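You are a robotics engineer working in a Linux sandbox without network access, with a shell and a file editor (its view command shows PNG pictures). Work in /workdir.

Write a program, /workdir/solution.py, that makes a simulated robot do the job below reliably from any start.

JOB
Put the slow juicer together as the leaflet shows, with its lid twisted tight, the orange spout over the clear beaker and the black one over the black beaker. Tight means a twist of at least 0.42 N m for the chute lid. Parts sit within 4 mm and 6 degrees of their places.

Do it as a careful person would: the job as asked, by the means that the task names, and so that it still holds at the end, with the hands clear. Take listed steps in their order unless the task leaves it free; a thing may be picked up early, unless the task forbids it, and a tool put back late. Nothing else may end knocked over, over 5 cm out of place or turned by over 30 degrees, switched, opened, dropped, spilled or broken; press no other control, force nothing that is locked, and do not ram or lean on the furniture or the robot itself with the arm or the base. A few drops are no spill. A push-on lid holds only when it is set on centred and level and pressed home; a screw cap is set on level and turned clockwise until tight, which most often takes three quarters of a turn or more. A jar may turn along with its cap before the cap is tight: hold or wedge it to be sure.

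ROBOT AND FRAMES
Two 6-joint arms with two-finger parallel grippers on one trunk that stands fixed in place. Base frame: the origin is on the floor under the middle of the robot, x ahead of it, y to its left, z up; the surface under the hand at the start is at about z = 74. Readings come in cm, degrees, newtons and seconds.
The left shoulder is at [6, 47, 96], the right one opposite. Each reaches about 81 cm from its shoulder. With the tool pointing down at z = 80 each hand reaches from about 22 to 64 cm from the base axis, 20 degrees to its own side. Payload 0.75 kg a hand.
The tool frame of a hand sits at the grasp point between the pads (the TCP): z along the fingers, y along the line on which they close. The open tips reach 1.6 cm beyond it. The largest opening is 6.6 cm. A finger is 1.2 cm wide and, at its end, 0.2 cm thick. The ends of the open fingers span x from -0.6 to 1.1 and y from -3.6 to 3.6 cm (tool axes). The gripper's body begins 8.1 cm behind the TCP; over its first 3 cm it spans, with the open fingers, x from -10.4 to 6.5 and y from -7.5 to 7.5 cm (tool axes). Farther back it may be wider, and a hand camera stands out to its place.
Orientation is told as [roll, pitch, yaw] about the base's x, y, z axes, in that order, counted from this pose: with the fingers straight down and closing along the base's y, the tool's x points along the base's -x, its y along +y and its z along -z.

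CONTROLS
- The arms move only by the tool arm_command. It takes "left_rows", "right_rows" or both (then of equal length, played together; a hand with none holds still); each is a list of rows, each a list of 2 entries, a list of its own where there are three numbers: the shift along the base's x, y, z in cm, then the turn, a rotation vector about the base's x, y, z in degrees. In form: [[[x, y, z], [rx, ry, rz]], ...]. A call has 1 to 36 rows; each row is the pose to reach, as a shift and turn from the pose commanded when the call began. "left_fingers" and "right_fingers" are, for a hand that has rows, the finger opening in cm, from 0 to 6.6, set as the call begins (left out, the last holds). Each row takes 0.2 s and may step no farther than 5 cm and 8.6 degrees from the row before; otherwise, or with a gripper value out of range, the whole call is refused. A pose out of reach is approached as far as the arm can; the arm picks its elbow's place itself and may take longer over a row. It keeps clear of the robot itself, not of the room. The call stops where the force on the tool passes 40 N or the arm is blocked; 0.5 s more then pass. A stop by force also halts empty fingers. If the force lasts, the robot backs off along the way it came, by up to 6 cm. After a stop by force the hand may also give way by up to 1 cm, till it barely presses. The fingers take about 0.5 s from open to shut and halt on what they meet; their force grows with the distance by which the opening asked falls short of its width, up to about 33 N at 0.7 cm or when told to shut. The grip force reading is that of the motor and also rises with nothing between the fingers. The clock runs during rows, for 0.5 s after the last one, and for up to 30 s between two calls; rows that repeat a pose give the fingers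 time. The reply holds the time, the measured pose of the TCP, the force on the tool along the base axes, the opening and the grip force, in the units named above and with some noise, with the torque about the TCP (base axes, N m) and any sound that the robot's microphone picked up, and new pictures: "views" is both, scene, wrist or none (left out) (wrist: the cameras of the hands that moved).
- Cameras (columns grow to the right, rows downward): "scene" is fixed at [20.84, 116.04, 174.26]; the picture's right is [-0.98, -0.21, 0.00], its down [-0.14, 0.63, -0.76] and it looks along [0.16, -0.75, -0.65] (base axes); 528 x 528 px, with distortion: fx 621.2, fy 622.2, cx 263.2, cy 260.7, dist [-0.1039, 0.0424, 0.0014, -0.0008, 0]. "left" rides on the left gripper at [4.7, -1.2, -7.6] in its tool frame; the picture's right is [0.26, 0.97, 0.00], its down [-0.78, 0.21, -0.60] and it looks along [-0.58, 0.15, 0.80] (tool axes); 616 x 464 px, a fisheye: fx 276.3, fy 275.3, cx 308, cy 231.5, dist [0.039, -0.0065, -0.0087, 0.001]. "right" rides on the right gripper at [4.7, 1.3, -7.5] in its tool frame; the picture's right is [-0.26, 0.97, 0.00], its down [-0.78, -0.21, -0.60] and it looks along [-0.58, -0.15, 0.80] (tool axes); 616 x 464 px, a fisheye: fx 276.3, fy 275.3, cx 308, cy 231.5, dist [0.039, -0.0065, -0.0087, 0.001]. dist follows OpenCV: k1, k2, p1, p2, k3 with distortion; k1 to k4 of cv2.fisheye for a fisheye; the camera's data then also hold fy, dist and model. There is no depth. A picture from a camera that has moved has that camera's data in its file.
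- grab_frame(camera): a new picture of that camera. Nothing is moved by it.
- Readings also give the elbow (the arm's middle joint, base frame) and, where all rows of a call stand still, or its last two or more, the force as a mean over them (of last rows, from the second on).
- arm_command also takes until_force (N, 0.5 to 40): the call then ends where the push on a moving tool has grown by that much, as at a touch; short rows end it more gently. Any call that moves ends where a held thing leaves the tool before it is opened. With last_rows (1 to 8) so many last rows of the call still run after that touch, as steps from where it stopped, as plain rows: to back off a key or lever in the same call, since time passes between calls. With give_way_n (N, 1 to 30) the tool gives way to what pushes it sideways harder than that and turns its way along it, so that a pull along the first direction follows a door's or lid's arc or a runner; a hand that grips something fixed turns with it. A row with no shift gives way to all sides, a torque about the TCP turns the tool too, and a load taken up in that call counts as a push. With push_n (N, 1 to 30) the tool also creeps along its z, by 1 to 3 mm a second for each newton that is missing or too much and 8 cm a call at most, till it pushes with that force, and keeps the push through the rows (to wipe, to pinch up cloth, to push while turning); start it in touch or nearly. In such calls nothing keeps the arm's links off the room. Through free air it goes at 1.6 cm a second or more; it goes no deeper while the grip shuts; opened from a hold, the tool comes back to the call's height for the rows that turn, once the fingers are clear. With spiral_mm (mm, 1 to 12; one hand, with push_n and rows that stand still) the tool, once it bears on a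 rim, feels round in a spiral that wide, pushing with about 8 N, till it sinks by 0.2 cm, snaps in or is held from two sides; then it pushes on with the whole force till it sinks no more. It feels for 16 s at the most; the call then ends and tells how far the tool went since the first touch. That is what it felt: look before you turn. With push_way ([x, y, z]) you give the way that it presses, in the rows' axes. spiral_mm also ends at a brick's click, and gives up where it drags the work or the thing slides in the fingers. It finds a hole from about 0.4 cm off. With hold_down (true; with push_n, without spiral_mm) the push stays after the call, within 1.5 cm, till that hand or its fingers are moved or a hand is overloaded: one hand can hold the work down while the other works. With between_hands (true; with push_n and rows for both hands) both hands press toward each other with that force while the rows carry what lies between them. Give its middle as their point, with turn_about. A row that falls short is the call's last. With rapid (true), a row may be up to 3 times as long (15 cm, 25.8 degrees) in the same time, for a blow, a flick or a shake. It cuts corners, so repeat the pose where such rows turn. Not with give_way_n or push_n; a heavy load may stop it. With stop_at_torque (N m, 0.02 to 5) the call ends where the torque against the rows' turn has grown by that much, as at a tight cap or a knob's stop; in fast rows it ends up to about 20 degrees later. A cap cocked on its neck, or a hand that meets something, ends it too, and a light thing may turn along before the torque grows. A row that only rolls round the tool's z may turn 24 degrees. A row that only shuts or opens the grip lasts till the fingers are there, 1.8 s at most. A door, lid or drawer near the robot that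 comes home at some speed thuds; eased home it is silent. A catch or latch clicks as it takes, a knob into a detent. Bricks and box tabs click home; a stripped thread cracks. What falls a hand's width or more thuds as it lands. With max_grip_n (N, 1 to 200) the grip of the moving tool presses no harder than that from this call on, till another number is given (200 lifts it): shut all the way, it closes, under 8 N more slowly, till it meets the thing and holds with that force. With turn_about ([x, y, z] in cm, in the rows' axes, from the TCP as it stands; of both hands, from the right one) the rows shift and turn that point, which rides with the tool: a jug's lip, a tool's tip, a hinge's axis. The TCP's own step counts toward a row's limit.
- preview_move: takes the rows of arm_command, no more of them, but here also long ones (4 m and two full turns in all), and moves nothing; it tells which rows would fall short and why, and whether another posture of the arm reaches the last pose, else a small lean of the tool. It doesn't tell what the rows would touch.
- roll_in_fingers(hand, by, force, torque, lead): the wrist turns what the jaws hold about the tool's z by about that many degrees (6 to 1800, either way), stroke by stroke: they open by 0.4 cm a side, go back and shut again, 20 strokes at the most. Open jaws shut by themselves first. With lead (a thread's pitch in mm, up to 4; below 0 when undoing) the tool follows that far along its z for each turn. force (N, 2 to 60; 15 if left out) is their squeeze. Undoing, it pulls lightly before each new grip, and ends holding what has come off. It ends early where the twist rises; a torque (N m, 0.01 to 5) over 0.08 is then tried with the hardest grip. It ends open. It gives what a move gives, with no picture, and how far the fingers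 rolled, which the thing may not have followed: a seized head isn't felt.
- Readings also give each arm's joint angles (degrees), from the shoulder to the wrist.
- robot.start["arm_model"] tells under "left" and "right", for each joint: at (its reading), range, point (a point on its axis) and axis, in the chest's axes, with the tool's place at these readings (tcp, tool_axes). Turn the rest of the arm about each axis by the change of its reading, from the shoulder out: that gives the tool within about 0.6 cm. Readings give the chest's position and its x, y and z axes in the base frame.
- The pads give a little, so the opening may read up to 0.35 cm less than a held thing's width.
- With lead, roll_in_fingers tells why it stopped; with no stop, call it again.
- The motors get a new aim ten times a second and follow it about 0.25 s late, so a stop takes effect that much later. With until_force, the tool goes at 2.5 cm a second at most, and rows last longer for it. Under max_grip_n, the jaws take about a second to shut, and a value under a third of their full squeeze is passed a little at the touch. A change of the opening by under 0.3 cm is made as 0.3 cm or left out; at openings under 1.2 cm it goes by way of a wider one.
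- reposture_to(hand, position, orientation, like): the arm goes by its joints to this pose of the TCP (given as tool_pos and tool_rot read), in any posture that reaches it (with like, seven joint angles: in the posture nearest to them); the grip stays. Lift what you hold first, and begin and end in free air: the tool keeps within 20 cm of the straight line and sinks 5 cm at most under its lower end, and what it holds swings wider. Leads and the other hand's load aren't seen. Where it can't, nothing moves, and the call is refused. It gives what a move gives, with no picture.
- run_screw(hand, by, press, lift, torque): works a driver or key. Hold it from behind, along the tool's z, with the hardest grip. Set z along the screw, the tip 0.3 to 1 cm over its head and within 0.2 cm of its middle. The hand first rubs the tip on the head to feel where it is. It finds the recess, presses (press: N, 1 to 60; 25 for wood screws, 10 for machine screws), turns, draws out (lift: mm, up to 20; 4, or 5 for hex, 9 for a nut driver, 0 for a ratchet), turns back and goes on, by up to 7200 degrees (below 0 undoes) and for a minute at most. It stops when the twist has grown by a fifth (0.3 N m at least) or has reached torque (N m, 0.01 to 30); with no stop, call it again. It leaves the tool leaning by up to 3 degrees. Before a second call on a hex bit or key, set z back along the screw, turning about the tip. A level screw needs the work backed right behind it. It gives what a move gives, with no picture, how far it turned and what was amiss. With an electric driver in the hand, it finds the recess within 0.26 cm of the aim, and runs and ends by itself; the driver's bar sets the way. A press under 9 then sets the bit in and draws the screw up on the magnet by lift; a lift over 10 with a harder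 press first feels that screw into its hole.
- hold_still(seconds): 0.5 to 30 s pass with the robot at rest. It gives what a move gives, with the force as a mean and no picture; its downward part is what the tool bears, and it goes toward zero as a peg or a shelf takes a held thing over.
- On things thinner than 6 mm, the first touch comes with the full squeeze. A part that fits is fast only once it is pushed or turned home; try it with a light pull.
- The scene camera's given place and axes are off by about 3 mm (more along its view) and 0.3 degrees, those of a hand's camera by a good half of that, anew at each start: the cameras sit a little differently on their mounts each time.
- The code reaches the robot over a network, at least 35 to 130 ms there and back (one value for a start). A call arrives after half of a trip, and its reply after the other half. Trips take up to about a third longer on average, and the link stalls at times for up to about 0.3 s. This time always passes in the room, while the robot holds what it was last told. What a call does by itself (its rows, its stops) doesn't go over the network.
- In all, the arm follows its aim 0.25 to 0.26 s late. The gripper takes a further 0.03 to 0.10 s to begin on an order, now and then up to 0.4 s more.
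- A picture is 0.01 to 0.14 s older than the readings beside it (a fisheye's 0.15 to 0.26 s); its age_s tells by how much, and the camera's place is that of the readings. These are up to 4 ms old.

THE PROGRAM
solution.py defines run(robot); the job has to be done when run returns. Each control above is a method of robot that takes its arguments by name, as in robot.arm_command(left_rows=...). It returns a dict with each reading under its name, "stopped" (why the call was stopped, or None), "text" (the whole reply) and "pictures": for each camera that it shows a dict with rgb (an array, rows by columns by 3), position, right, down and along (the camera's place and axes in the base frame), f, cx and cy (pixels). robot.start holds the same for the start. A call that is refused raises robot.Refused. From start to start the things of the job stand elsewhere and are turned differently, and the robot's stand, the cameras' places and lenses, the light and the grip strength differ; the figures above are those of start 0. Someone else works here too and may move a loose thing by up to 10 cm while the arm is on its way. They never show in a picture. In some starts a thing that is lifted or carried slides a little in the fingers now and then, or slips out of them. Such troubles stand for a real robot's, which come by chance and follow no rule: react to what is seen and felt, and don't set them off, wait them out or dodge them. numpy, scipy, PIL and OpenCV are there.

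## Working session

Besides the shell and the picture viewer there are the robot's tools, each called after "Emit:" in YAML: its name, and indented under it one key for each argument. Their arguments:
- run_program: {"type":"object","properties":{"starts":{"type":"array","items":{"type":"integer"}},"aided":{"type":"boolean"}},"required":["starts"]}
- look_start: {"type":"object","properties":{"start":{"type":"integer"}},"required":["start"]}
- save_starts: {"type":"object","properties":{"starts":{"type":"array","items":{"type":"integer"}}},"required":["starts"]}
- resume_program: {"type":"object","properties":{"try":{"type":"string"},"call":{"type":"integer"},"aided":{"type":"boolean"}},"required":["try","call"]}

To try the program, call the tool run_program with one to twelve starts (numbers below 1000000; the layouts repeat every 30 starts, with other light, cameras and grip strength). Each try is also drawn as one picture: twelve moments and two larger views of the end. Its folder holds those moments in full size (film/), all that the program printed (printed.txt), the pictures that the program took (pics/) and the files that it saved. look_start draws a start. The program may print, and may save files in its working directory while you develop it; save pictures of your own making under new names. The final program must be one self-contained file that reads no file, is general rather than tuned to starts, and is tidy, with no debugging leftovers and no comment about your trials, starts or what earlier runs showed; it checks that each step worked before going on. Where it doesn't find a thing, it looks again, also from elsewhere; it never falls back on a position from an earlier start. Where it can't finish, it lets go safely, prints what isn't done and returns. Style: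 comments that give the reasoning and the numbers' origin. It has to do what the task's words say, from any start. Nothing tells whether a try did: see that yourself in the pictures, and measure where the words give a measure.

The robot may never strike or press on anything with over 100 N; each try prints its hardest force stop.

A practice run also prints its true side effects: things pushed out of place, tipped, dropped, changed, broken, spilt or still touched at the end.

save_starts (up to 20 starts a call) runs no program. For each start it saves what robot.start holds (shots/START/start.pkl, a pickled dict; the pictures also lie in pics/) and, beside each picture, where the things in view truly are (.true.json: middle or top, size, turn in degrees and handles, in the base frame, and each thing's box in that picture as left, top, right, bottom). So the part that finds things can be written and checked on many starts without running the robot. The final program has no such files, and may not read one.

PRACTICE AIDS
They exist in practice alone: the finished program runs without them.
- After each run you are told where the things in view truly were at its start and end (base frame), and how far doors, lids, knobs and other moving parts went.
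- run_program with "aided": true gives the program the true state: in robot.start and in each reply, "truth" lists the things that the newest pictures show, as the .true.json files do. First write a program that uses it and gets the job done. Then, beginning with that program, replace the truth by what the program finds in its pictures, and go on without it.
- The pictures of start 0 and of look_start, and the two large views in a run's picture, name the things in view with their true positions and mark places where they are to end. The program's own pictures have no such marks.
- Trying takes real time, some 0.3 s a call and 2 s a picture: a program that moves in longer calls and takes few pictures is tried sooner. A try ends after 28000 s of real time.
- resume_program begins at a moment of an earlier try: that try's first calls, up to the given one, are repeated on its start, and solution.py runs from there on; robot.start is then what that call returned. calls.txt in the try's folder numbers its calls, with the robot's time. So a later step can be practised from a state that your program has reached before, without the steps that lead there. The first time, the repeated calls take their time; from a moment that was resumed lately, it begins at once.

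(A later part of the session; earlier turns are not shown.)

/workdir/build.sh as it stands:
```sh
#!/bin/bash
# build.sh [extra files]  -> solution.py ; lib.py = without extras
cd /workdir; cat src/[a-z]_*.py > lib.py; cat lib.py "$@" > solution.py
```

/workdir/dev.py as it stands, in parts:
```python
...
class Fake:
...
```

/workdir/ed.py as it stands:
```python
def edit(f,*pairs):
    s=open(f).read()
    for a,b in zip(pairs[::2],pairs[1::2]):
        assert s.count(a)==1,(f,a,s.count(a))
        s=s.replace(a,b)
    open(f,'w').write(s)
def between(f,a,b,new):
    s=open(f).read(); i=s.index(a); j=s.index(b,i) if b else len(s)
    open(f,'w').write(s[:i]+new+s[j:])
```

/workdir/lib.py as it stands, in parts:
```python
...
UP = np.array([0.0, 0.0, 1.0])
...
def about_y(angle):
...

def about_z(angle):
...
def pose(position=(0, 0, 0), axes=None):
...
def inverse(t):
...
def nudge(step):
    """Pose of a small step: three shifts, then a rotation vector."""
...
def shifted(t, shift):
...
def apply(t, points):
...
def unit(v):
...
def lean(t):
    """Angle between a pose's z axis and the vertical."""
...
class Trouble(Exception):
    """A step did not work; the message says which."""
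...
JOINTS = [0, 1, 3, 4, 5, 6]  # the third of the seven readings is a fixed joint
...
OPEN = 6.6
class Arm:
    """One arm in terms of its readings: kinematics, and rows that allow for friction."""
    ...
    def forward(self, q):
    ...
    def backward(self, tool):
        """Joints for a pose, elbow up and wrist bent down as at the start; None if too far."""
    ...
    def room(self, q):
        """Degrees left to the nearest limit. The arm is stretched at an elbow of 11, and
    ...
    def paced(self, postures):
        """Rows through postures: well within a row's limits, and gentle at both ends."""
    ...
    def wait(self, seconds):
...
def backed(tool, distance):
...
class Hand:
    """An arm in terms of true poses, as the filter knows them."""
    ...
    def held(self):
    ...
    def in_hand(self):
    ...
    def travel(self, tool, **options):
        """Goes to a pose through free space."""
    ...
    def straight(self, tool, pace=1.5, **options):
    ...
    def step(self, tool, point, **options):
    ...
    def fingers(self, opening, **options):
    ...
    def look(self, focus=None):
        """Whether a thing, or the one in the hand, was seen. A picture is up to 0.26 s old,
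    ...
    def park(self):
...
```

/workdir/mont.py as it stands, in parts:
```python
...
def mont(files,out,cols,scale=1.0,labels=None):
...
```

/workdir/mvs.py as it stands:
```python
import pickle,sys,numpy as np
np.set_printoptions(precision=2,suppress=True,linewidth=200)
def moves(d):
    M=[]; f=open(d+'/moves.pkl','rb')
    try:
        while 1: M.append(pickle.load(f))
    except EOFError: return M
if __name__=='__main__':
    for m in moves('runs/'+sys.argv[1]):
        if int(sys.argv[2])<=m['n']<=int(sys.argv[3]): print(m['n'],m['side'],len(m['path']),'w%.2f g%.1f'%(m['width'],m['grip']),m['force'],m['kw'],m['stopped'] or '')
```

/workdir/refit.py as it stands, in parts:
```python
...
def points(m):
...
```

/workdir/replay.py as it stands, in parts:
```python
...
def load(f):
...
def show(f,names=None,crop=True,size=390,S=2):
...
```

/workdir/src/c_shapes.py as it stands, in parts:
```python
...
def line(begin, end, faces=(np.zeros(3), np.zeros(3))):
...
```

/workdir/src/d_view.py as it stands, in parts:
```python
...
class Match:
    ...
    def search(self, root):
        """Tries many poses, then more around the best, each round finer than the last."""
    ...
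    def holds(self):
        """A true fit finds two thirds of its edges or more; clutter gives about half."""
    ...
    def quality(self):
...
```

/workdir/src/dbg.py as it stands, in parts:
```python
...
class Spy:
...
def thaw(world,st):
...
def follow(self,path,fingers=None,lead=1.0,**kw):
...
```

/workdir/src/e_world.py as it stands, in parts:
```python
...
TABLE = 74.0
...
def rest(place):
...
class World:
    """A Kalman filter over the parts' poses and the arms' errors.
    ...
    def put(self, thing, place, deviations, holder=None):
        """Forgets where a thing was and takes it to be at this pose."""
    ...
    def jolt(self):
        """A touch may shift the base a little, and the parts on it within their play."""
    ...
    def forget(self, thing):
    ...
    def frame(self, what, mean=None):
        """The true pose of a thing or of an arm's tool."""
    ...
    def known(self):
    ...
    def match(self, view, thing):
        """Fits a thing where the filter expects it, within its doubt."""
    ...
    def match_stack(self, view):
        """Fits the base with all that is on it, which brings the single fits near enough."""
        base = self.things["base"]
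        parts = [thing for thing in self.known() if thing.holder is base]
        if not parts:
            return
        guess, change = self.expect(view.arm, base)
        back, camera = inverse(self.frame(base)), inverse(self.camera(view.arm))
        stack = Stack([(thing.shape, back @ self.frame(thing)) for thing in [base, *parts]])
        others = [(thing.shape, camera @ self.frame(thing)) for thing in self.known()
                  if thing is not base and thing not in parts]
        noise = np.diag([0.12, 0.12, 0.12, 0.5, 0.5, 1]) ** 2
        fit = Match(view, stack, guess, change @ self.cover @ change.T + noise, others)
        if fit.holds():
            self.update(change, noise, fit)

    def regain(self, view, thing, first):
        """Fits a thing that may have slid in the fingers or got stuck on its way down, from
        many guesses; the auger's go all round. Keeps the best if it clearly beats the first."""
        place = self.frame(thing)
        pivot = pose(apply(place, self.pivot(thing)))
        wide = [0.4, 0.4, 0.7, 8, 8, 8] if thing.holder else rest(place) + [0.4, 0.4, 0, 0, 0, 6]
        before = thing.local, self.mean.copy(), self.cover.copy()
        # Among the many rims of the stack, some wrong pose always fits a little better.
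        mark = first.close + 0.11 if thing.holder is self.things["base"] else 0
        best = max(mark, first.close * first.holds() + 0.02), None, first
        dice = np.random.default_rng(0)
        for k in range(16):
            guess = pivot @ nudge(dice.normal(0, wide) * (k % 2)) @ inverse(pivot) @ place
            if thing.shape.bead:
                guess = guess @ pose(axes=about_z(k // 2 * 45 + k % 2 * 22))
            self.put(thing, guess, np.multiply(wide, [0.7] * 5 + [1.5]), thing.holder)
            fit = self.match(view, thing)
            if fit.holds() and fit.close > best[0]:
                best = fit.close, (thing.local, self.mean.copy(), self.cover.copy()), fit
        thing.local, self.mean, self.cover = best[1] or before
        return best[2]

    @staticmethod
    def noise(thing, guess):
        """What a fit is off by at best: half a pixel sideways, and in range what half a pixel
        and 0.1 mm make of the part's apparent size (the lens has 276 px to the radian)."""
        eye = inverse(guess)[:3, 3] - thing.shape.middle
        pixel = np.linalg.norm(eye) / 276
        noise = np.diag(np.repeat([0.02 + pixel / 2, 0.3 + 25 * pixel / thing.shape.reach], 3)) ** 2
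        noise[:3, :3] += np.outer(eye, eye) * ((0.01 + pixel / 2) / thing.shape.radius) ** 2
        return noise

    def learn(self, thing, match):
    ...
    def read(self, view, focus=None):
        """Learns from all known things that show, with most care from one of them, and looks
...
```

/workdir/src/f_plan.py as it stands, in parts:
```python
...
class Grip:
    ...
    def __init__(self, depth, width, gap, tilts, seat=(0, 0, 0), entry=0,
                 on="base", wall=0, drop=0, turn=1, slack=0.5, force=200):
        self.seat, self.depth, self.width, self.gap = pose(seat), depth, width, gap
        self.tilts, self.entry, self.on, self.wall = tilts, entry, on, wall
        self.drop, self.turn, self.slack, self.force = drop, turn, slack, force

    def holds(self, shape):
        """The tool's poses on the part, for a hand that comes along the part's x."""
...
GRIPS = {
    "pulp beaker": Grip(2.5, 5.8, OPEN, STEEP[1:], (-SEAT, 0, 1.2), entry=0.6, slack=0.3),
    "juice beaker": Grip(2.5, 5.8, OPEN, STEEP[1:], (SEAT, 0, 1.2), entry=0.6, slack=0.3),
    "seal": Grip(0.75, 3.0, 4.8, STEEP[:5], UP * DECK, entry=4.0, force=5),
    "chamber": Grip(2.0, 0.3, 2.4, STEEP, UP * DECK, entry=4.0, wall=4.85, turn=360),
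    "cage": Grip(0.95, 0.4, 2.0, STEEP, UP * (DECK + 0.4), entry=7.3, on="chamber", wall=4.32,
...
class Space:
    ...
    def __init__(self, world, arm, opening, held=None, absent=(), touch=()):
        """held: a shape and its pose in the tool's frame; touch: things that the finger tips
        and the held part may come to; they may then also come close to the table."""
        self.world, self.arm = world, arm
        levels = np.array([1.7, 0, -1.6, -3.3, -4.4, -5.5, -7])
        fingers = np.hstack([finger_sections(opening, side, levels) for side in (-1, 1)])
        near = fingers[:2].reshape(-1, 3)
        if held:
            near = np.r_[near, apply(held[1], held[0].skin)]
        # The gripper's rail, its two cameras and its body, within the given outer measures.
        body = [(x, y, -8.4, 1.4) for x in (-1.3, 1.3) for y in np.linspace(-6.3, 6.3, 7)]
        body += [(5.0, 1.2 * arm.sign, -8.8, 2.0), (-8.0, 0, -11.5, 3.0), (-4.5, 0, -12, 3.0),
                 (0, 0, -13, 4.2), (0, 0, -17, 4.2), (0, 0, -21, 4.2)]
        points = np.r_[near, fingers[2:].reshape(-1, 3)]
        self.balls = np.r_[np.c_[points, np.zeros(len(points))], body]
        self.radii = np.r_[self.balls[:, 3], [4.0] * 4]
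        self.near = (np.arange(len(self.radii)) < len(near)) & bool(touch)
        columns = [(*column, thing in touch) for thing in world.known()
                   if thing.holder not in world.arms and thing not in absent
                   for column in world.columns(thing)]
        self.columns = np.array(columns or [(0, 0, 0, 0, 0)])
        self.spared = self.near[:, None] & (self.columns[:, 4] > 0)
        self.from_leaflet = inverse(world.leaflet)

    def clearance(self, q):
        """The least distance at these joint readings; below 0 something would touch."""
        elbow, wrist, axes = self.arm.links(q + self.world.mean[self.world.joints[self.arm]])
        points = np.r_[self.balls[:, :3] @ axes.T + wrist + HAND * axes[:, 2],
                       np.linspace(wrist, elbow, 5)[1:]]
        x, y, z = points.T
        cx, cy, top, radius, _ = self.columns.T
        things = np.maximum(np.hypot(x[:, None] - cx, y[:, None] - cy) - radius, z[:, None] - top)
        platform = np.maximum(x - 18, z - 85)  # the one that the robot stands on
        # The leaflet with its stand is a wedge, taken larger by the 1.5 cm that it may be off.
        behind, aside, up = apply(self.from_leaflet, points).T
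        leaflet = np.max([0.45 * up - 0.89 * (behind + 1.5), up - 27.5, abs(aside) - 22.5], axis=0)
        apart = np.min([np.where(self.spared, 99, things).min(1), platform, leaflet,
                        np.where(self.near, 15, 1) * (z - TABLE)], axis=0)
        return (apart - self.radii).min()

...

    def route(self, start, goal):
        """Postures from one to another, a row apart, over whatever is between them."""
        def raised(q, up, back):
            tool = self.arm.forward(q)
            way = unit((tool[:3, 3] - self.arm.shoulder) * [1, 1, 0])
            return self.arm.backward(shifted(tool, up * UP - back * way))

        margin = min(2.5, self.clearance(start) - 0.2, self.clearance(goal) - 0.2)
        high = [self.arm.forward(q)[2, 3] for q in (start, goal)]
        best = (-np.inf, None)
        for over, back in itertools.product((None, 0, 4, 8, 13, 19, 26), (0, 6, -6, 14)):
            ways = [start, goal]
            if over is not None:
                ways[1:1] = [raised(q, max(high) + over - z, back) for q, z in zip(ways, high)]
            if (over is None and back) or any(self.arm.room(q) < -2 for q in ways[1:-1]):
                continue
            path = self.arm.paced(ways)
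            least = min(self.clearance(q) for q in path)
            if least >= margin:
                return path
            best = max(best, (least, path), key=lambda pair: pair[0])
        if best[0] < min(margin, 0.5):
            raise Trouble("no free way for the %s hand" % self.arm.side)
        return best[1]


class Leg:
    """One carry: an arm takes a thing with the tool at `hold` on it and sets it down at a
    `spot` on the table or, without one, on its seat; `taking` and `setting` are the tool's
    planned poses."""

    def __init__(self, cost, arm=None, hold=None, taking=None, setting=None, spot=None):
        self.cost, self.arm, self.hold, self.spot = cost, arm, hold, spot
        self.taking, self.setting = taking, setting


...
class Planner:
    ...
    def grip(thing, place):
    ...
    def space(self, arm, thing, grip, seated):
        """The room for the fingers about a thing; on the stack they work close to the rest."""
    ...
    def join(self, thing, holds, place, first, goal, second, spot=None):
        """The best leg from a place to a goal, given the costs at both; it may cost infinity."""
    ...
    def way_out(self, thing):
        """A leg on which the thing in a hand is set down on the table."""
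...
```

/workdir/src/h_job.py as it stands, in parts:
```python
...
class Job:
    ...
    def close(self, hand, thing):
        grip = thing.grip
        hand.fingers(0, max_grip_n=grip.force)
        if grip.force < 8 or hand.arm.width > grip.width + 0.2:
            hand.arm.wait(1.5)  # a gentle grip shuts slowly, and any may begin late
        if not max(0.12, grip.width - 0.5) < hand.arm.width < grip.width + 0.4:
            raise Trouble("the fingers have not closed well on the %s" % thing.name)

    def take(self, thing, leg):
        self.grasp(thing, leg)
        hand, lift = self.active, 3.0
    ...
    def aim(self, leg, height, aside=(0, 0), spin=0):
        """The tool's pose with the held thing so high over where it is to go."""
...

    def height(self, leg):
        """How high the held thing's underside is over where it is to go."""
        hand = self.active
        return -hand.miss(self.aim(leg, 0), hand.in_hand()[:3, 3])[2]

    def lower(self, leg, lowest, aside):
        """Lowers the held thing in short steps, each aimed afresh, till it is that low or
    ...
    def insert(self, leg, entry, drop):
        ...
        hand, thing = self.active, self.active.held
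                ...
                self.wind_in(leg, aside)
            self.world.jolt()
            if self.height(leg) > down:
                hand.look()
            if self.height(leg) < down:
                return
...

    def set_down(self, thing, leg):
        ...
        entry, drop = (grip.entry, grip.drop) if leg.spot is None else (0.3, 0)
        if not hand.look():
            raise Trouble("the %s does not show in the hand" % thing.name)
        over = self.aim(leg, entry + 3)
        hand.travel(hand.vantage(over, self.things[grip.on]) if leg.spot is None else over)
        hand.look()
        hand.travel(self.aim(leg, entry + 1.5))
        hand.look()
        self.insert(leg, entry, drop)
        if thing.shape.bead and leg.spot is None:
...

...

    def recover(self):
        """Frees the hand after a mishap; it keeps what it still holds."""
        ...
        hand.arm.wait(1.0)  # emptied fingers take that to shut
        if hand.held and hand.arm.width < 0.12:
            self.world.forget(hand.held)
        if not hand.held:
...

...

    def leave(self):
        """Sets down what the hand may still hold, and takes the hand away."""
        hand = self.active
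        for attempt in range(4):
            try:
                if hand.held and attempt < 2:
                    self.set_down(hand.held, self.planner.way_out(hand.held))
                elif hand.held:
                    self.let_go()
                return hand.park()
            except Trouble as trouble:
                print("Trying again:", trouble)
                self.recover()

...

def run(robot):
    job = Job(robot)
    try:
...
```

```bash
cd /workdir && export OMP_NUM_THREADS=1 OPENBLAS_NUM_THREADS=1; cat > sl2.py <<'E'
import glob,re,sys,numpy as np
for d in sorted(glob.glob('runs/01[67]_*')+glob.glob('runs/02[37]_*')):
    name=None; prev=None; n=0
    for l in open(d+'/log.txt'):
        if l.startswith('=='): name=l.split('] ')[1].split(':')[0] if ']' in l else None; prev=None; free=True
        if ' down ' in l or 'press' in l: free=False
        if 'left the tool' in l and 'STOPPED' in l: print(d[5:],name,'OUT',l.split()[0],'free' if free else 'contact')
        m=re.search(r'\[(\d+)\].* lean ([\d.]+) err \[(.*?)\] truelean (\d+).* w([\d.]+)',l)
        if m and free:
            tl=int(m[4]); e=np.array(m[3].split(),float)
            if (tl>=5 and 'lean' and abs(tl-float(m[2]))>3) or (prev is not None and abs(tl-prev[0])>=4) or (prev is not None and abs(e[2]-prev[1])>0.5): print(d[5:],name,m[1],'true',tl,'est',m[2],'err',e,'w',m[5])
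            prev=tl,e[2]
E
python sl2.py; cat > sl3.py <<'E'
from dev import *
for d in sorted(glob.glob('runs/01[7]_*')+glob.glob('runs/02[37]_*')):
    prev={}
    downs=[int(l.split(']')[0].split('[')[1]) for l in open(d+'/log.txt') if ' down ' in l]
    for f in sorted(glob.glob(d+'/look*.pkl')):
        st=pickle.load(open(f,'rb'))['state']; n=int(f[-7:-4]); cur={}
        for k,(name,(h,l)) in enumerate(st['things'].items()):
            if h in('left','right'):
                cur[name]=l@nudge(st['mean'][24+6*k:30+6*k]),n
                if name in prev and not any(prev[name][2]<=x<=n for x in downs):
                    a,b=prev[name][0],cur[name][0]; p=apply(inverse(a),UP); mv=apply(b,p)-UP; ang=np.degrees(np.arccos(min(1,a[:3,2]@b[:3,2])))
                    if np.linalg.norm(mv)>0.5 or ang>5: print(d[5:],name,prev[name][1],'shift',mv,'turn %.0f'%ang,np.cross(a[:3,2],b[:3,2])*57)
                cur[name]+=(prev[name][1] if name in prev else n,)
        prev=cur
E
python sl3.py
```

```text
016_start47 juice beaker 68 true 4 est 0.3 err [0.12 0.03 0.08] w 5.64
016_start47 strainer 217 true 5 est 3.9 err [-0.1  -0.14  0.16] w 0.24
016_start47 strainer 220 true 1 est 0.3 err [-0.06 -0.18  0.06] w 0.24
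016_start48 juice beaker 72 true 5 est 2.0 err [ 0.14  0.08 -0.09] w 5.54
016_start50 strainer OUT [320] free
016_start54 chamber OUT [142] free
016_start54 strainer 429 true 4 est 2.5 err [-0.11 -0.07  0.06] w 0.22
016_start54 funnel 594 true 1 est 0.5 err [ 0.05 -0.13 -0.15] w 0.22
016_start54 funnel 625 true 1 est 0.7 err [ 0.   -0.04 -0.11] w 0.24
016_start56 funnel 381 true 0 est 0.3 err [-0.06 -0.03 -0.04] w 0.23
017_start54 strainer 221 true 4 est 2.9 err [-0.15 -0.06  0.45] w 0.22
017_start54 funnel 386 true 0 est 0.2 err [ 0.01 -0.09 -0.09] w 0.26
017_start64 funnel 435 true 0 est 0.1 err [-0.02  0.02 -0.15] w 0.26
017_start66 lid 330 true 7 est 6.8 err [-0.01 -0.23  0.01] w 4.36
017_start66 lid 333 true 0 est 0.3 err [ 0.04 -0.15  0.06] w 4.32
017_start67 chamber 177 true 1 est 0.5 err [0.02 0.01 0.04] w 0.40
017_start67 strainer 248 true 0 est 0.6 err [-0.1   0.09 -0.01] w 0.28
017_start67 auger OUT [284] free
017_start67 lid 344 true 6 est 3.5 err [-0.01 -0.09  0.12] w 4.40
017_start67 lid 347 true 2 est 1.8 err [-0.1  -0.09  0.19] w 4.40
023_start70 funnel 412 true 0 est 0.2 err [-0.03  0.06 -0.14] w 0.27
023_start71 funnel 368 true 0 est 0.4 err [-0.04  0.01 -0.08] w 0.19
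023_start72 auger OUT [315] free
023_start72 auger 403 true 1 est 1.4 err [-0.05 -0.03  0.03] w 1.49
023_start73 funnel 398 true 0 est 0.1 err [ 0.12  0.06 -0.06] w 0.31
023_start74 lid 360 true 1 est 0.4 err [ 0.    0.1  -0.15] w 4.54
027_start79 pulp beaker 40 true 36 est 0.5 err [ 0.48 -1.7   1.74] w 5.68
027_start79 pulp beaker 43 true 39 est 1.0 err [ 0.58 -1.91  1.7 ] w 5.68
027_start79 pulp beaker OUT [71] contact
027_start79 pulp beaker 78 true 5 est 1.9 err [-2.66 -0.29 -0.78] w 0.36
027_start79 pulp beaker 81 true 6 est 1.8 err [-2.72 -0.28 -0.8 ] w 0.36
027_start79 pulp beaker 84 true 6 est 1.7 err [-2.66 -0.32 -0.81] w 0.36
027_start79 pulp beaker 87 true 6 est 1.7 err [-2.74 -0.27 -0.83] w 0.36
027_start79 pulp beaker 91 true 6 est 2.0 err [-2.74 -0.32 -0.83] w 0.39
027_start79 pulp beaker 94 true 6 est 1.9 err [-2.68 -0.37 -0.81] w 0.39
027_start79 pulp beaker 97 true 6 est 1.8 err [-2.71 -0.33 -0.81] w 0.39
027_start79 pulp beaker 100 true 6 est 1.7 err [-2.68 -0.38 -0.83] w 0.39
027_start79 pulp beaker 104 true 6 est 1.7 err [-2.63 -0.42 -0.82] w 0.39
027_start79 pulp beaker 107 true 6 est 1.7 err [-2.72 -0.34 -0.86] w 0.39
027_start80 chamber 265 true 1 est 0.3 err [-0.09  0.03 -0.08] w 0.35
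027_start84 juice beaker OUT [66] free
027_start84 funnel 423 true 0 est 0.4 err [-0.01 -0.18 -0.14] w 0.24
027_start85 funnel 429 true 0 est 0.5 err [-0.05  0.08 -0.11] w 0.24
027_start89 strainer 212 true 4 est 2.8 err [-0.08  0.02  0.06] w 0.24
017_start66 lid 330 shift [ 0.63  0.29 -0.28] turn 6 [-0.28 -6.33  0.13]
023_start73 cage 201 shift [-0.59  0.06  0.09] turn 1 [ 0.95  0.64 -0.55]
023_start75 auger 248 shift [ 0.43 -0.50  0.20] turn 1 [-0.48 -1.06  0.19]
```

```bash
cd /workdir && python - <<'E'
import glob,re
tot=0
for d in sorted(glob.glob('runs/017_*')+glob.glob('runs/02[37]_*')):
    name=None
    for l in open(d+'/log.txt'):
        if l.startswith('==') and 'stroke' not in l and ']' in l: name=l.split('] ')[1].split(':')[0]; free=True
        if ' down ' in l: free=False
        if 'look' in l and re.search(r' w\d\.\d\d',l):
            tot+=1; m=re.search(name[:4]+r'(\d+)/(\d+)',l.split('|')[0])
            if not m: print(d[5:],name,free,l[:130].strip())
            elif int(m[1])+int(m[2])<138: print('   weak',d[5:],name,free,l[:110].strip())
print(tot)
E
```

```text
   weak 017_start54 strainer True [221] t295 look r:base72/76 cham95/91 stra72/65 | rel [-4.15 -2.16 23.10] lean 2.9 err [-0.15 -0.06  0.45] t
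   weak 017_start62 cage True [172] t246 look r:cham82/75 cage70/66 | rel [ 0.03 -0.02 21.91] lean 0.3 err [-0.07 -0.02 -0.14] truelean 1
   weak 017_start63 pusher True [412] t542 look r:lid78/76 funn96/93 push67/62 | rel [-12.24   0.68  31.76] lean 1.3 err [-0.14 -0.12 -0.09]
   weak 017_start63 pusher True [415] t546 look r:funn97/97 push65/62 | rel [ 0.04  0.18 30.70] lean 1.4 err [-0.16 -0.02 -0.15] truelean 1
   weak 023_start48 cage True [173] t256 look l:cham91/87 seal85/87 cage71/66 | rel [-0.01  0.07 23.23] lean 0.7 err [ 0.09  0.17 -0.22] t
   weak 023_start60 juice beaker True [78] t122 look r:juic72/54 | rel [ -4.31 -35.94   6.45] lean 0.6 err [-0.11  0.16 -0.00] truelean 0 w5.72
   weak 023_start60 auger True [271] t379 look r:base85/87 cham90/86 juic66/65 auge69/57 | rel [-6.67 -2.39 23.99] lean 0.8 err [-0.07 -0.0
   weak 023_start60 pusher True [423] t582 look r:lid78/80 funn100/96 push65/61 | rel [-9.13  5.34 31.39] lean 0.8 err [-0.23 -0.16  0.04] t
   weak 023_start60 pusher True [426] t586 look r:funn100/100 push65/61 | rel [ 0.12 -0.17 30.47] lean 1.2 err [-0.08 -0.07 -0.18] truelean
   weak 023_start72 pusher True [555] t732 look r:base83/86 lid89/85 funn97/97 juic65/64 push66/62 | rel [-8.85  5.38 31.71] lean 0.6 err [-
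   weak 023_start75 pusher True [398] t508 look r:lid83/84 funn94/92 push68/63 | rel [-12.70  -0.89  32.33] lean 1.9 err [-0.10 -0.09  0.08]
   weak 023_start75 pusher True [401] t512 look r:funn100/100 push69/65 | rel [-0.01 -0.10 30.06] lean 0.3 err [-0.11 -0.00 -0.09] truelean
   weak 023_start77 pusher True [463] t586 look r:base91/86 lid92/81 funn95/95 push68/66 | rel [-9.74  3.81 31.61] lean 0.5 err [-0.14 -0.19
027_start79 pulp beaker True [40] t70 look l:base85/84 | rel [0.28 9.10 8.19] lean 0.5 err [ 0.48 -1.70  1.74] truelean 36 w5.68
027_start79 pulp beaker True [43] t73 look l:base90/81 | rel [0.28 8.69 7.25] lean 1.0 err [ 0.58 -1.91  1.70] truelean 39 w5.68
027_start79 pulp beaker False [53] t81 look l:base88/81 | rel [0.38 8.05 6.63] lean 1.5 err [ 0.68 -2.35  1.18] truelean 53 w5.66
027_start79 pulp beaker False [63] t89 look l:base87/76 | rel [0.25 8.43 6.93] lean 2.0 err [ 0.65 -2.27  1.28] truelean 49 w5.63
027_start79 pulp beaker True [75] t100 look l:base81/83 | rel [0.08 9.89 6.48] lean 2.0 err [-2.72 -0.21 -0.77] truelean 5 w0.36
027_start79 pulp beaker True [78] t103 look l:base81/86 | rel [0.14 9.81 6.57] lean 1.9 err [-2.66 -0.29 -0.78] truelean 5 w0.36
027_start79 pulp beaker True [81] t106 look l:base82/85 | rel [0.18 9.72 6.65] lean 1.8 err [-2.72 -0.28 -0.80] truelean 6 w0.36
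027_start79 pulp beaker True [84] t110 look l:base87/82 | rel [0.24 9.68 6.74] lean 1.7 err [-2.66 -0.32 -0.81] truelean 6 w0.36
027_start79 pulp beaker True [87] t113 look l:base85/86 | rel [0.26 9.63 6.82] lean 1.7 err [-2.74 -0.27 -0.83] truelean 6 w0.36
027_start79 pulp beaker True [91] t117 look l:base81/86 | rel [0.06 9.78 8.42] lean 2.0 err [-2.74 -0.32 -0.83] truelean 6 w0.39
027_start79 pulp beaker True [94] t120 look l:base82/84 | rel [0.12 9.73 8.54] lean 1.9 err [-2.68 -0.37 -0.81] truelean 6 w0.39
027_start79 pulp beaker True [97] t123 look l:base84/86 | rel [0.19 9.67 8.64] lean 1.8 err [-2.71 -0.33 -0.81] truelean 6 w0.39
027_start79 pulp beaker True [100] t126 look l:base82/84 | rel [0.22 9.62 8.72] lean 1.7 err [-2.68 -0.38 -0.83] truelean 6 w0.39
027_start79 pulp beaker True [104] t131 look l:base80/85 | rel [0.27 9.58 8.83] lean 1.7 err [-2.63 -0.42 -0.82] truelean 6 w0.39
027_start79 pulp beaker True [107] t134 look l:base83/87 | rel [0.28 9.56 8.89] lean 1.7 err [-2.72 -0.34 -0.86] truelean 6 w0.39
   weak 027_start87 pusher True [449] t587 look r:lid75/70 funn95/90 push70/58 | rel [-12.27   3.43  31.19] lean 1.7 err [-0.27  0.03 -0.16]
   weak 027_start89 cage True [172] t232 look r:cage72/65 | rel [ -2.66 -24.47   6.08] lean 1.4 err [-0.26  0.03 -0.07] truelean 0 w0.24
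1159
```

```bash
cd /workdir && export OMP_NUM_THREADS=1 OPENBLAS_NUM_THREADS=1; cat > rs.py <<'E'
from replay import *
out=[]
for a in sys.argv[1:]:
    r,s,n=a.split(':'); out.append(show('runs/%s_start%s/look%03d.pkl'%(r,s,int(n)),size=330,S=4))
mont([o[0] for o in out],'v/a.png',4,1,labels=[o[1] for o in out])
E
rm -f v/a.png; python rs.py 023:60:423 023:60:426 023:72:555 027:87:449 023:60:78 023:60:271 027:89:172 027:79:40
```

```text
(no output)
```

View /workdir/v/a.png

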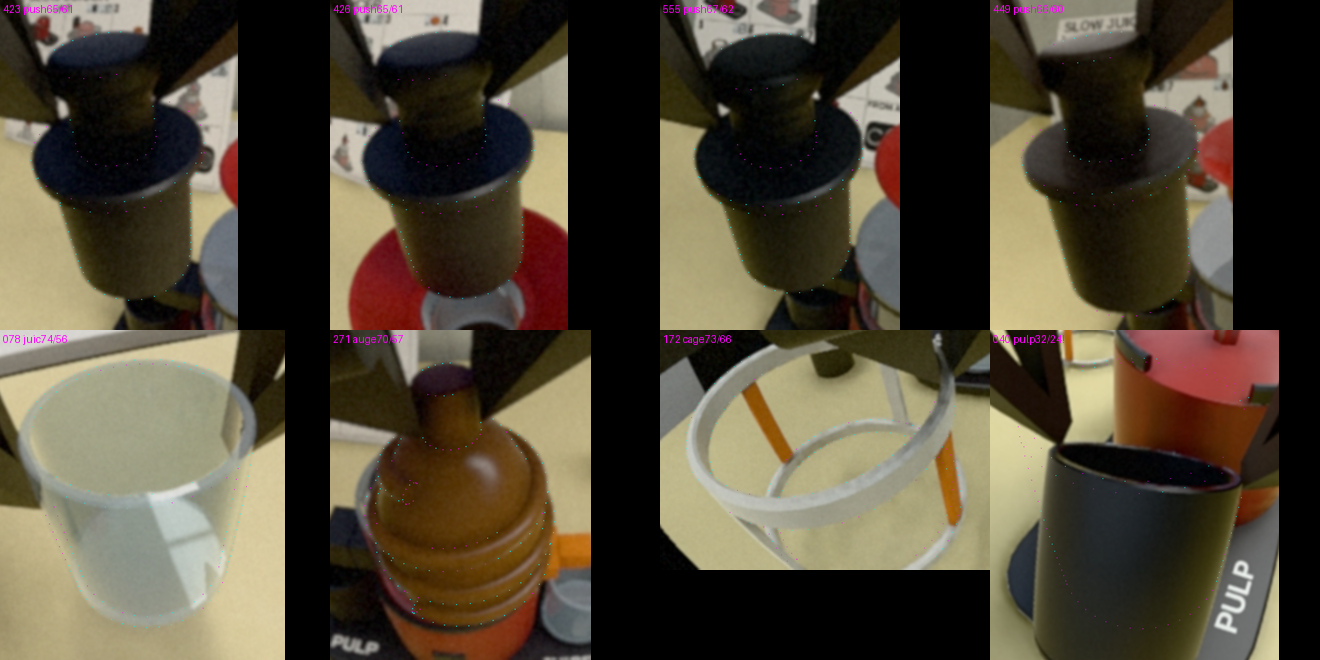

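```bash
cd /workdir && python - <<'E'
from ed import *
between('src/e_world.py','    def regain(self, view, thing, first):','    @staticmethod\n    def noise','''    def strayed(self, thing, wide):
        """Poses to which a thing may have got: near by, and the auger's all round. In a hand
        it may also have slid towards the tips and swung about them."""
        place, dice = self.frame(thing), np.random.default_rng(0)
        pivot = pose(apply(place, self.pivot(thing)))
        spins = range(0, 360, 22) if thing.shape.bead else [0] * 10
        poses = [pivot @ nudge(dice.normal(0, wide) * (k % 2 if thing.shape.bead else k > 0))
                 @ inverse(pivot) @ place @ pose(axes=about_z(spin)) for k, spin in enumerate(spins)]
        if thing.holder in self.arms and not thing.trust:
            tips = self.frame(thing.holder) @ pose((0.4, 0, 1.2))
            poses += [tips @ pose(axes=about_y(swing)) @ inverse(tips) @ shifted(place, -slide * UP)
                      for swing in range(-48, 49, 16) for slide in (0.5, 1.8)]
        return poses

    def regain(self, view, thing, first):
        """Fits a thing that may have slid in the fingers or got stuck on its way down, from
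        many guesses. Keeps the best if it clearly beats the first."""
        wide = [0.4, 0.4, 0.7, 8, 8, 8]
        if thing.holder is None:
            wide = rest(self.frame(thing)) + [0.4, 0.4, 0, 0, 0, 6]
        before = thing.local, self.mean.copy(), self.cover.copy()
        # Among the many rims of the stack, some wrong pose always fits a little better.
        mark = first.close + 0.11 if thing.holder is self.things["base"] else 0
        best = max(mark, first.close * first.holds() + 0.02), None, first
        for guess in self.strayed(thing, wide):
            self.put(thing, guess, np.multiply(wide, [0.7] * 5 + [1.5]), thing.holder)
            fit = self.match(view, thing)
            if fit.holds() and fit.close > best[0]:
                best = fit.close, (thing.local, self.mean.copy(), self.cover.copy()), fit
        thing.local, self.mean, self.cover = best[1] or before
        return best[2]

''')
E
cat > t16.py <<'E'
from replay import *
out=[]
for n in (40,43,53,63):
    L,W,a,v=load('runs/027_start79/look%03d.pkl'%n); th=W.things['pulp beaker']; th.trust=0; t0=time.time(); fits=W.read(v,th); f=fits.get(th); t=L['truth']['pulp beaker']
    print(n,f and (f.share,f.sharp),apply(W.frame(th),th.shape.middle),lean(W.frame(th)),t['centre'],t['tilt'],time.time()-t0)
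E
./build.sh src/dbg.py;  export OMP_NUM_THREADS=1 OPENBLAS_NUM_THREADS=1; python t16.py
```

```text
40 (np.float64(0.8640776699029126), np.float64(0.8737864077669902)) [42.82 13.48 80.44] 36.98005220539168 [42.8, 13.8, 80.4] 36 0.5578467845916748
43 (np.float64(0.8490566037735849), np.float64(0.9622641509433962)) [42.87 13.02 79.38] 38.79264499407612 [42.7, 13.6, 79.5] 39 0.5413868427276611
53 (np.float64(0.8433734939759037), np.float64(0.8192771084337349)) [42.89 12.71 79.68] 43.50920754893654 [42.7, 13.4, 79.4] 53 0.5332114696502686
63 (np.float64(0.9024390243902439), np.float64(0.926829268292683)) [42.71 13.07 79.65] 44.00639721491454 [42.6, 13.7, 79.6] 49 0.565744161605835
```

```bash
cd /workdir && python - <<'E'
from ed import *
between('src/e_world.py','    def strayed(self, thing, wide):','    def regain(','''    def strayed(self, thing, wide, far):
        """Poses to which a thing may have got: near by, and the auger's all round. If it is
        far off in a hand, it has slid towards the tips and swung about them."""
        place, dice = self.frame(thing), np.random.default_rng(0)
        pivot = pose(apply(place, self.pivot(thing)))
        spins = range(0, 360, 45) if thing.shape.bead else [0]
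        for spin, k in itertools.product(spins, range(16 // len(spins))):
            jog = pivot @ nudge(dice.normal(0, wide) * (k > 0)) @ inverse(pivot)
            yield jog @ place @ pose(axes=about_z(spin))
        if far and thing.holder in self.arms:
            tips = self.frame(thing.holder) @ pose((0.4, 0, 1.2))
            for swing, slide in itertools.product(range(-48, 49, 16), (0.5, 1.8)):
                yield tips @ pose(axes=about_y(swing)) @ inverse(tips) @ shifted(place, -slide * UP)

''')
edit('src/e_world.py','in self.strayed(thing, wide):','in self.strayed(thing, wide, not first.holds()):',
'''            if fit.holds():
                self.learn(thing, fit)
                fits[thing] = fit
''','''            # A thing in the hand fills the picture, so that no clutter can pass for it.
            if fit.holds() or (thing.holder in self.arms and fit.quality() > 0.53):
                self.learn(thing, fit)
                fits[thing] = fit
''')
between('src/f_plan.py','    def route(self, start, goal):','class Leg:','''    def route(self, start, goal):
        """Postures from one to another, a row apart, over whatever is between them. It keeps
        2 cm clear, less near ends that have less, and lower by what a held thing may slide."""
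        def raised(q, up, back):
            tool = self.arm.forward(q)
            way = unit((tool[:3, 3] - self.arm.shoulder) * [1, 1, 0])
            return self.arm.backward(shifted(tool, up * UP - back * way))

        def spare(q):
            place = self.arm.forward(q)[:3, 3]
            wanted = [clear - 0.2 + 0.5 * np.hypot(*(place - end)[:2]) for end, clear in ends]
            return self.clearance(q, self.slide) - min(2.0, *wanted)

        ends = [(self.arm.forward(q)[:3, 3], self.clearance(q, self.slide)) for q in (start, goal)]
        high = [end[2] for end, _ in ends]
        least = min(0.5, self.clearance(start) - 0.2, self.clearance(goal) - 0.2)
        best = (-np.inf, None)
        for over, back in itertools.product((None, 0, 2, 5, 8, 13, 19, 26), (0, 6, -6, 14)):
            ways = [start, goal]
            if over is not None:
                ways[1:1] = [raised(q, max(high) + over - z, back) for q, z in zip(ways, high)]
            if (over is None and back) or any(self.arm.room(q) < -2 for q in ways[1:-1]):
                continue
            path = self.arm.paced(ways)
            if all(self.clearance(q) >= least for q in path):
                best = max(best, (min(map(spare, path)), path), key=lambda pair: pair[0])
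            if best[0] >= 0:
                break
        if best[1] is None:
            raise Trouble("no free way for the %s hand" % self.arm.side)
        return best[1]


''')
edit('src/f_plan.py','''    def clearance(self, q):
        """The least distance at these joint readings; below 0 something would touch."""''','''    def clearance(self, q, lower=0):
        """The least distance at these joint readings; below 0 something would touch."""''',
'''        x, y, z = points.T
        cx,''','''        x, y, z = (points - lower * UP).T
        cx,''','''        self.world, self.arm = world, arm
        levels''','''        self.world, self.arm, self.slide = world, arm, 1.5 if held else 0.5
        levels''','''2 cm clear, less near ends that have less, and lower by what a held thing may slide."""''',
'''2 cm clear, less near ends that have less, and more above things: a load may slide."""''')
edit('src/h_job.py','''        if grip.force < 8 or hand.arm.width > grip.width + 0.2:
            hand.arm.wait(1.5)  # a gentle grip shuts slowly, and any may begin late
''','''        if grip.force < 8 or hand.arm.width > grip.width + 0.2:
            hand.arm.wait(1.5)  # a gentle grip shuts slowly, and any may begin late
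        for _ in range(3):
            if grip.force < 8 and hand.arm.width > grip.width + 0.1:  # its tips rub on the table
                hand.step(shifted(hand.tool, 0.1 * UP), UP)
                hand.arm.wait(1.5)
''','''        if not max(0.12, grip.width - 0.5) < hand.arm.width < grip.width + 0.4:
            raise''','''        if not grip.least < hand.arm.width < grip.width + 0.4:
            raise''',
'''            self.world.jolt()
            if self.height(leg) > down:
                hand.look()
''','''            self.world.jolt()
            if self.height(leg) > down:
                self.watch(leg)
''',
'''        if not hand.look():
            raise Trouble("the %s does not show in the hand" % thing.name)
        over =''','''        self.watch(leg)
        over =''','''else over)
        hand.look()
        hand.travel(self.aim(leg, entry + 1.5))
        hand.look()
''','''else over)
        self.watch(leg)
        hand.travel(self.aim(leg, entry + 1.5))
        self.watch(leg)
''','''    def height(self, leg):''','''    def watch(self, leg):
        """Looks at the held thing. Each aim allows for a small slide; a large one needs a new
        plan. If it no longer shows at all, it is set down, to be found and taken afresh."""
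        hand, thing = self.active, self.active.held
        if not hand.look():
            hand.straight(shifted(hand.tool, 3 * UP))
            if not hand.look():
                self.put_away()
                raise Trouble("the %s does not show in the hand" % thing.name)
        if lean(leg.hold @ hand.in_hand()) > 15:
            raise Trouble("the %s has swung in the fingers" % thing.name)

    def height(self, leg):''',
'''        if hand.held and hand.arm.width < 0.12:
''','''        if hand.held and hand.arm.width < hand.held.grip.least:
''')
between('src/h_job.py','    def leave(self):','def run(robot):','''    def leave(self):
        """Sets down what the hand may still hold, and takes the hand away."""
        for _ in range(4):
            try:
                if self.active.held:
                    self.put_away()
                return self.active.park()
            except Trouble as trouble:
                print("Trying again:", trouble)
                self.recover()


''')
edit('src/h_job.py','''    def recover(self):''','''    def put_away(self):
        """Sets the held thing down by feel: on a free place, or else right where it is."""
        hand, thing = self.active, self.active.held
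        try:
            leg = self.planner.way_out(thing)
            hand.travel(self.aim(leg, 4))
            self.lower(leg, -2, (0, 0))
        except Trouble:
            fall = self.world.frame(thing)[2, 3] - TABLE + 1
            hand.arm.follow(hand.line(shifted(hand.tool, -fall * UP), 0.8), until_force=10)
        self.world.forget(thing)
        self.recover()

    def recover(self):''')
edit('src/f_plan.py','''        self.drop, self.turn, self.slack, self.force = drop, turn, slack, force
''','''        self.drop, self.turn, self.slack, self.force = drop, turn, slack, force
        self.least = max(0.12, width - 0.6)  # the pads give; a smaller opening has lost it
''')
E
cat > rt.py <<'E'
from replay import *
from mvs import moves
import importlib.util
rows=[]
for d in sorted(glob.glob('runs/027_*'))[::2]:
    looks=sorted(int(f[-7:-4]) for f in glob.glob(d+'/look*.pkl')); M=moves(d)
    for i,m in enumerate(M):
        if len(m['path'])<7 or m['kw'] or m['stopped']: continue
        nx=[n for n in looks if n>m['n']]
        if not nx or nx[0]>m['n']+2: continue
        st=pickle.load(open(d+'/look%03d.pkl'%nx[0],'rb'))['state']; arms=[Arm(Fake(_st0:=globals().get('_st0') or pickle.load(open('shots/0/start.pkl','rb'))),s) for s in('left','right')]; W=World(arms); thaw(W,st)
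        a=arms[m['side']=='right']; h=Hand(a,W); a.q=m['q0']
        if not h.held: continue
        sp=h.space(); t0=time.time()
        try: p=sp.route(m['q0'],m['path'][-1])
        except Trouble: print('none',d,m['n']); continue
        top=lambda P:max(a.forward(q)[2,3] for q in P)-max(a.forward(q)[2,3] for q in (m['q0'],m['path'][-1]))
        rows.append((h.held.name,top(m['path']),top(p),len(m['path']),len(p),time.time()-t0))
for n in GRIPS:
    R=[r for r in rows if r[0]==n]; print(n,' '.join('%.0f>%.0f(%d>%d)'%r[1:5] for r in R))
print(max(r[5] for r in rows))
E
./build.sh src/dbg.py;  export OMP_NUM_THREADS=1 OPENBLAS_NUM_THREADS=1; python t16.py; python rt.py
```

```text
40 (np.float64(0.8640776699029126), np.float64(0.8737864077669902)) [42.82 13.48 80.44] 36.98005220539168 [42.8, 13.8, 80.4] 36 0.655724287033081
43 (np.float64(0.8490566037735849), np.float64(0.9622641509433962)) [42.87 13.02 79.38] 38.79264499407612 [42.7, 13.6, 79.5] 39 0.648019552230835
53 (np.float64(0.8433734939759037), np.float64(0.8192771084337349)) [42.89 12.71 79.68] 43.50920754893654 [42.7, 13.4, 79.4] 53 0.6208631992340088
63 (np.float64(0.9024390243902439), np.float64(0.926829268292683)) [42.71 13.07 79.65] 44.00639721491454 [42.6, 13.7, 79.6] 49 0.6232399940490723
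pulp beaker 4>8(19>21) 4>8(45>42) 4>5(46>46) 0>2(14>19) 0>5(19>19) 0>2(12>16)
juice beaker 4>8(16>17) 0>5(19>22) 4>8(19>22) 0>2(23>25) 4>8(19>23) 0>2(16>16)
seal 0>0(30>33) 0>2(25>26) 0>2(20>21) 1>1(13>13) 0>2(21>22) 0>1(23>30)
chamber 0>0(32>32) 1>1(10>10) 0>2(14>16) 0>0(16>17) 0>0(27>23) 0>2(15>16) 0>0(9>11) 0>5(8>11)
cage 0>1(14>20) 4>2(22>21) 0>1(15>21) 0>1(18>21) 1>1(32>32) 1>1(29>29)
strainer 4>5(28>27) 0>1(13>19) 0>2(13>14) 1>3(19>20) 0>0(25>25) 0>1(32>36) 0>2(36>35) -0>0(7>8) 0>0(22>22)
auger 0>2(11>13) 0>1(14>20) 5>6(18>19) -0>2(12>13) 0>2(18>19) 0>1(36>40) 1>3(16>17) 1>3(21>21)
lid 1>2(37>31) 0>2(41>40) 0>2(44>43) 1>1(34>34) 0>2(28>28) 1>1(31>31)
funnel 0>1(21>25) 1>1(23>23) 0>2(20>19) 0>1(23>28) 0>1(19>22) 0>1(23>26)
pusher 0>0(31>31) 0>0(14>14) 0>0(12>12) 0>0(24>24) 0>0(28>35) 0>0(32>30)
0.11079668998718262
```

```bash
cd /workdir && export OMP_NUM_THREADS=1 OPENBLAS_NUM_THREADS=1; cat > so.py <<'E'
from replay import *
from mvs import moves
import os
a=[Arm(Fake(pickle.load(open('shots/0/start.pkl','rb'))),s) for s in('left','right')]
for d in sorted(glob.glob('runs/0[12]*')):
    if not os.path.exists(d+'/moves.pkl') or d[5:8] in('018','019','020','021','022','024'): continue
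    M=moves(d)
    for i,m in enumerate(M):
        if m['stopped'] and 'left the tool' in m['stopped']:
            arm=a[m['side']=='right']; P=lambda q:arm.forward(q)[:3,3]
            k=max(j for j in range(i) if M[j]['kw'].get('max_grip_n'))
            T={int(l.split()[0]):float(l.split()[1]) for l in open(d+'/calls.txt') if l[0].isdigit()}
            print(d[5:],m['n'],m['stopped'][11:17],'of',len(m['path']),'gripped at',M[k]['n'],'t since grip %.1f; since lift %.1f'%(T[m['n']]-T[M[k]['n']],T[m['n']]-T[M[k+1]['n']]),'moved',P(m['q'])-P(M[k]['q']),'left to go',P(m['path'][-1])-P(m['q']))
E
python so.py
```

```text
015_start46 37 row 4  of 4 gripped at 36 t since grip 2.2; since lift 0.0 moved [-0.09  0.07  3.23] left to go [ 0.08 -0.09 -0.23]
016_start50 320 row 5  of 7 gripped at 319 t since grip 2.0; since lift 0.0 moved [0.39 0.81 5.49] left to go [-0.45 -0.79  2.73]
016_start54 142 row 5  of 23 gripped at 138 t since grip 5.4; since lift 4.0 moved [ 0.42 -0.16 15.92] left to go [  0.04 -25.37   2.46]
017_start67 284 row 7  of 23 gripped at 280 t since grip 6.2; since lift 5.0 moved [ 1.10  1.36 20.01] left to go [ 1.61 42.11  0.33]
023_start72 315 row 5  of 29 gripped at 311 t since grip 5.3; since lift 4.2 moved [ 0.88  0.42 15.66] left to go [16.20 28.67  4.92]
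027_start79 71 row 1  of 1 gripped at 34 t since grip 33.1; since lift 31.9 moved [ 17.21 -15.76   1.15] left to go [ 0.11 -0.56  1.00]
027_start84 66 row 12 of 26 gripped at 62 t since grip 6.4; since lift 5.0 moved [ 7.99 10.35  3.09] left to go [10.99  8.92  2.14]
```

```bash
cd /workdir && python - <<'E'
from ed import *
between('src/h_job.py','        self.world.forget(thing)\n        self.recover()\n\n    def recover','        for _ in range(6):\n            if hand.space()','''        self.let_go()

    def let_go(self):
        """Opens the fingers and draws them back, as the thing may still stand between them."""
        hand = self.active
        if hand.held:
            self.world.forget(hand.held)
        hand.fingers(min(hand.arm.width + 1.7, OPEN), max_grip_n=200)
        with contextlib.suppress(Trouble):
            hand.straight(backed(hand.tool, 3), pace=0.8)

    def recover(self):
        """Frees the hand after a mishap; it keeps what it still holds."""
        hand = self.active
        hand.arm.wait(1.0)  # emptied fingers take that to shut
        if not hand.held or hand.arm.width < hand.held.grip.least:
            self.let_go()
''')
E
cat > src/look_hook.txt <<'E'

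def run(robot):
    out=sys.stdout; sys.stdout=open('log.txt','w',buffering=1)
    q=np.array(robot.start['left_joint angles']+robot.start['right_joint angles'])[JOINTS+[7+j for j in JOINTS]]
    def state(c): 
        L=pickle.load(open('/workdir/runs/%s.pkl'%c[0],'rb')); return L.get('state',L)
    def off(c): st=state(c); return abs(np.r_[st['q']['left'][0],st['q']['right'][0]]-q).max()
    c=min(CASES,key=off); print(c,off(c))
    try:
        spy=Spy(robot); spy.start=pickle.load(open('/workdir/shots/0/start.pkl','rb')); job=Job(spy); spy.n=int(c[0][-3:]); thaw(job.world,state(c))
        spy.truth=pickle.load(open('/workdir/runs/%s.pkl'%c[0],'rb'))['truth']; job.active=min(job.hands.values(),key=lambda h:abs(h.tool[1,3]))
        for t in job.world.known(): t.grip=GRIPS.get(t.name)
        for n in c[1:]: job.fit(job.things[n])
    except Exception: traceback.print_exc(file=sys.stdout)
    sys.stdout=out; print(''.join(l[:150].rstrip()+'\n' for l in open('log.txt') if l[:2]=='==' or 'SEATED' in l or 'Err' in l or 'Tr' in l))
CASES=[('027_start79/look040','pulp beaker'),('027_start80/state097','seal'),('027_start79/look053','pulp beaker')]
E
./build.sh src/dbg.py src/look_hook.txt; sed -n '/def put_away/,/def fit/p' src/h_job.py
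```

```text
    def put_away(self):
        """Sets the held thing down by feel: on a free place, or else right where it is."""
        hand, thing = self.active, self.active.held
        try:
            leg = self.planner.way_out(thing)
            hand.travel(self.aim(leg, 4))
            self.lower(leg, -2, (0, 0))
        except Trouble:
            fall = self.world.frame(thing)[2, 3] - TABLE + 1
            hand.arm.follow(hand.line(shifted(hand.tool, -fall * UP), 0.8), until_force=10)
        self.let_go()

    def let_go(self):
        """Opens the fingers and draws them back, as the thing may still stand between them."""
        hand = self.active
        if hand.held:
            self.world.forget(hand.held)
        hand.fingers(min(hand.arm.width + 1.7, OPEN), max_grip_n=200)
        with contextlib.suppress(Trouble):
            hand.straight(backed(hand.tool, 3), pace=0.8)

    def recover(self):
        """Frees the hand after a mishap; it keeps what it still holds."""
        hand = self.active
        hand.arm.wait(1.0)  # emptied fingers take that to shut
        if not hand.held or hand.arm.width < hand.held.grip.least:
            self.let_go()
        for _ in range(6):
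            if hand.space().clearance(hand.arm.q) > 1.0:
                break
            way = UP if hand.held else -hand.tool[:3, 2]
            with contextlib.suppress(Trouble):
                hand.straight(shifted(hand.tool, 2 * way))

    def fit(self, thing):
```

Emit:
resume_program:
  try: "027_start79"
  call: 40
  aided: true

```text
start 79: the program ran to its end; ended at 104 s after 27 calls; force stops 0; side effects: none; picture: runs/028_start79/film.png
truly, at the start (base frame, cm): juice beaker middle [38.2, -16.8, 77.3], turned -140.0 degrees; pulp beaker middle [26.4, 28.5, 77.3], turned -1.0 degrees; shaft seal middle [31.1, 48.6, 74.5], turned 122.0 degrees; juicing chamber middle [40.7, 30.5, 77.7], turned -110.0 degrees; wiper cage middle [58.9, -7.9, 77.2], turned -79.0 degrees; strainer cone middle [47.1, -33.6, 77.4], turned -141.0 degrees; auger middle [28.0, -12.1, 77.8], turned -160.0 degrees; feed funnel middle [27.8, 0.1, 75.7], turned -135.0 degrees; food pusher middle [29.8, -43.0, 77.9], turned -77.0 degrees; chute lid middle [47.5, 52.6, 77.3], turned -149.0 degrees; slow juicer base middle [43.0, 3.0, 80.7], turned -90.0 degrees
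truly, at the end (base frame, cm): juice beaker middle [38.2, -16.8, 77.3], turned -140.0 degrees; pulp beaker middle [43.1, 12.1, 78.5], turned 51.0 degrees; shaft seal middle [31.1, 48.6, 74.5], turned 122.0 degrees; juicing chamber middle [41.6, 30.4, 77.7], turned -101.0 degrees; wiper cage middle [58.9, -7.9, 77.2], turned -79.0 degrees; strainer cone middle [47.1, -33.6, 77.4], turned -141.0 degrees; auger middle [28.0, -12.1, 77.8], turned -160.0 degrees; feed funnel middle [27.8, 0.1, 75.7], turned -135.0 degrees; food pusher middle [29.8, -43.0, 77.9], turned -77.0 degrees; chute lid middle [47.5, 52.6, 77.3], turned -149.0 degrees; slow juicer base middle [43.0, 3.0, 80.7], turned -90.0 degrees; juicer leaflet middle [69.2, 24.7, 87.3], turned -83.0 degrees
== [40] pulp beaker: left tilt 19 az -79>-80 cost 0.7
Trying again: the pulp beaker has swung in the fingers
== [45] pulp beaker: left tilt 56 az -77>-109 cost 3.1
   SEATED pulp beaker off [-0.01  0.08  0.04] lean 0.2 yaw 139.7 | true [43.1, 12.1, 78.5] tilt 0 yaw 51.0
```

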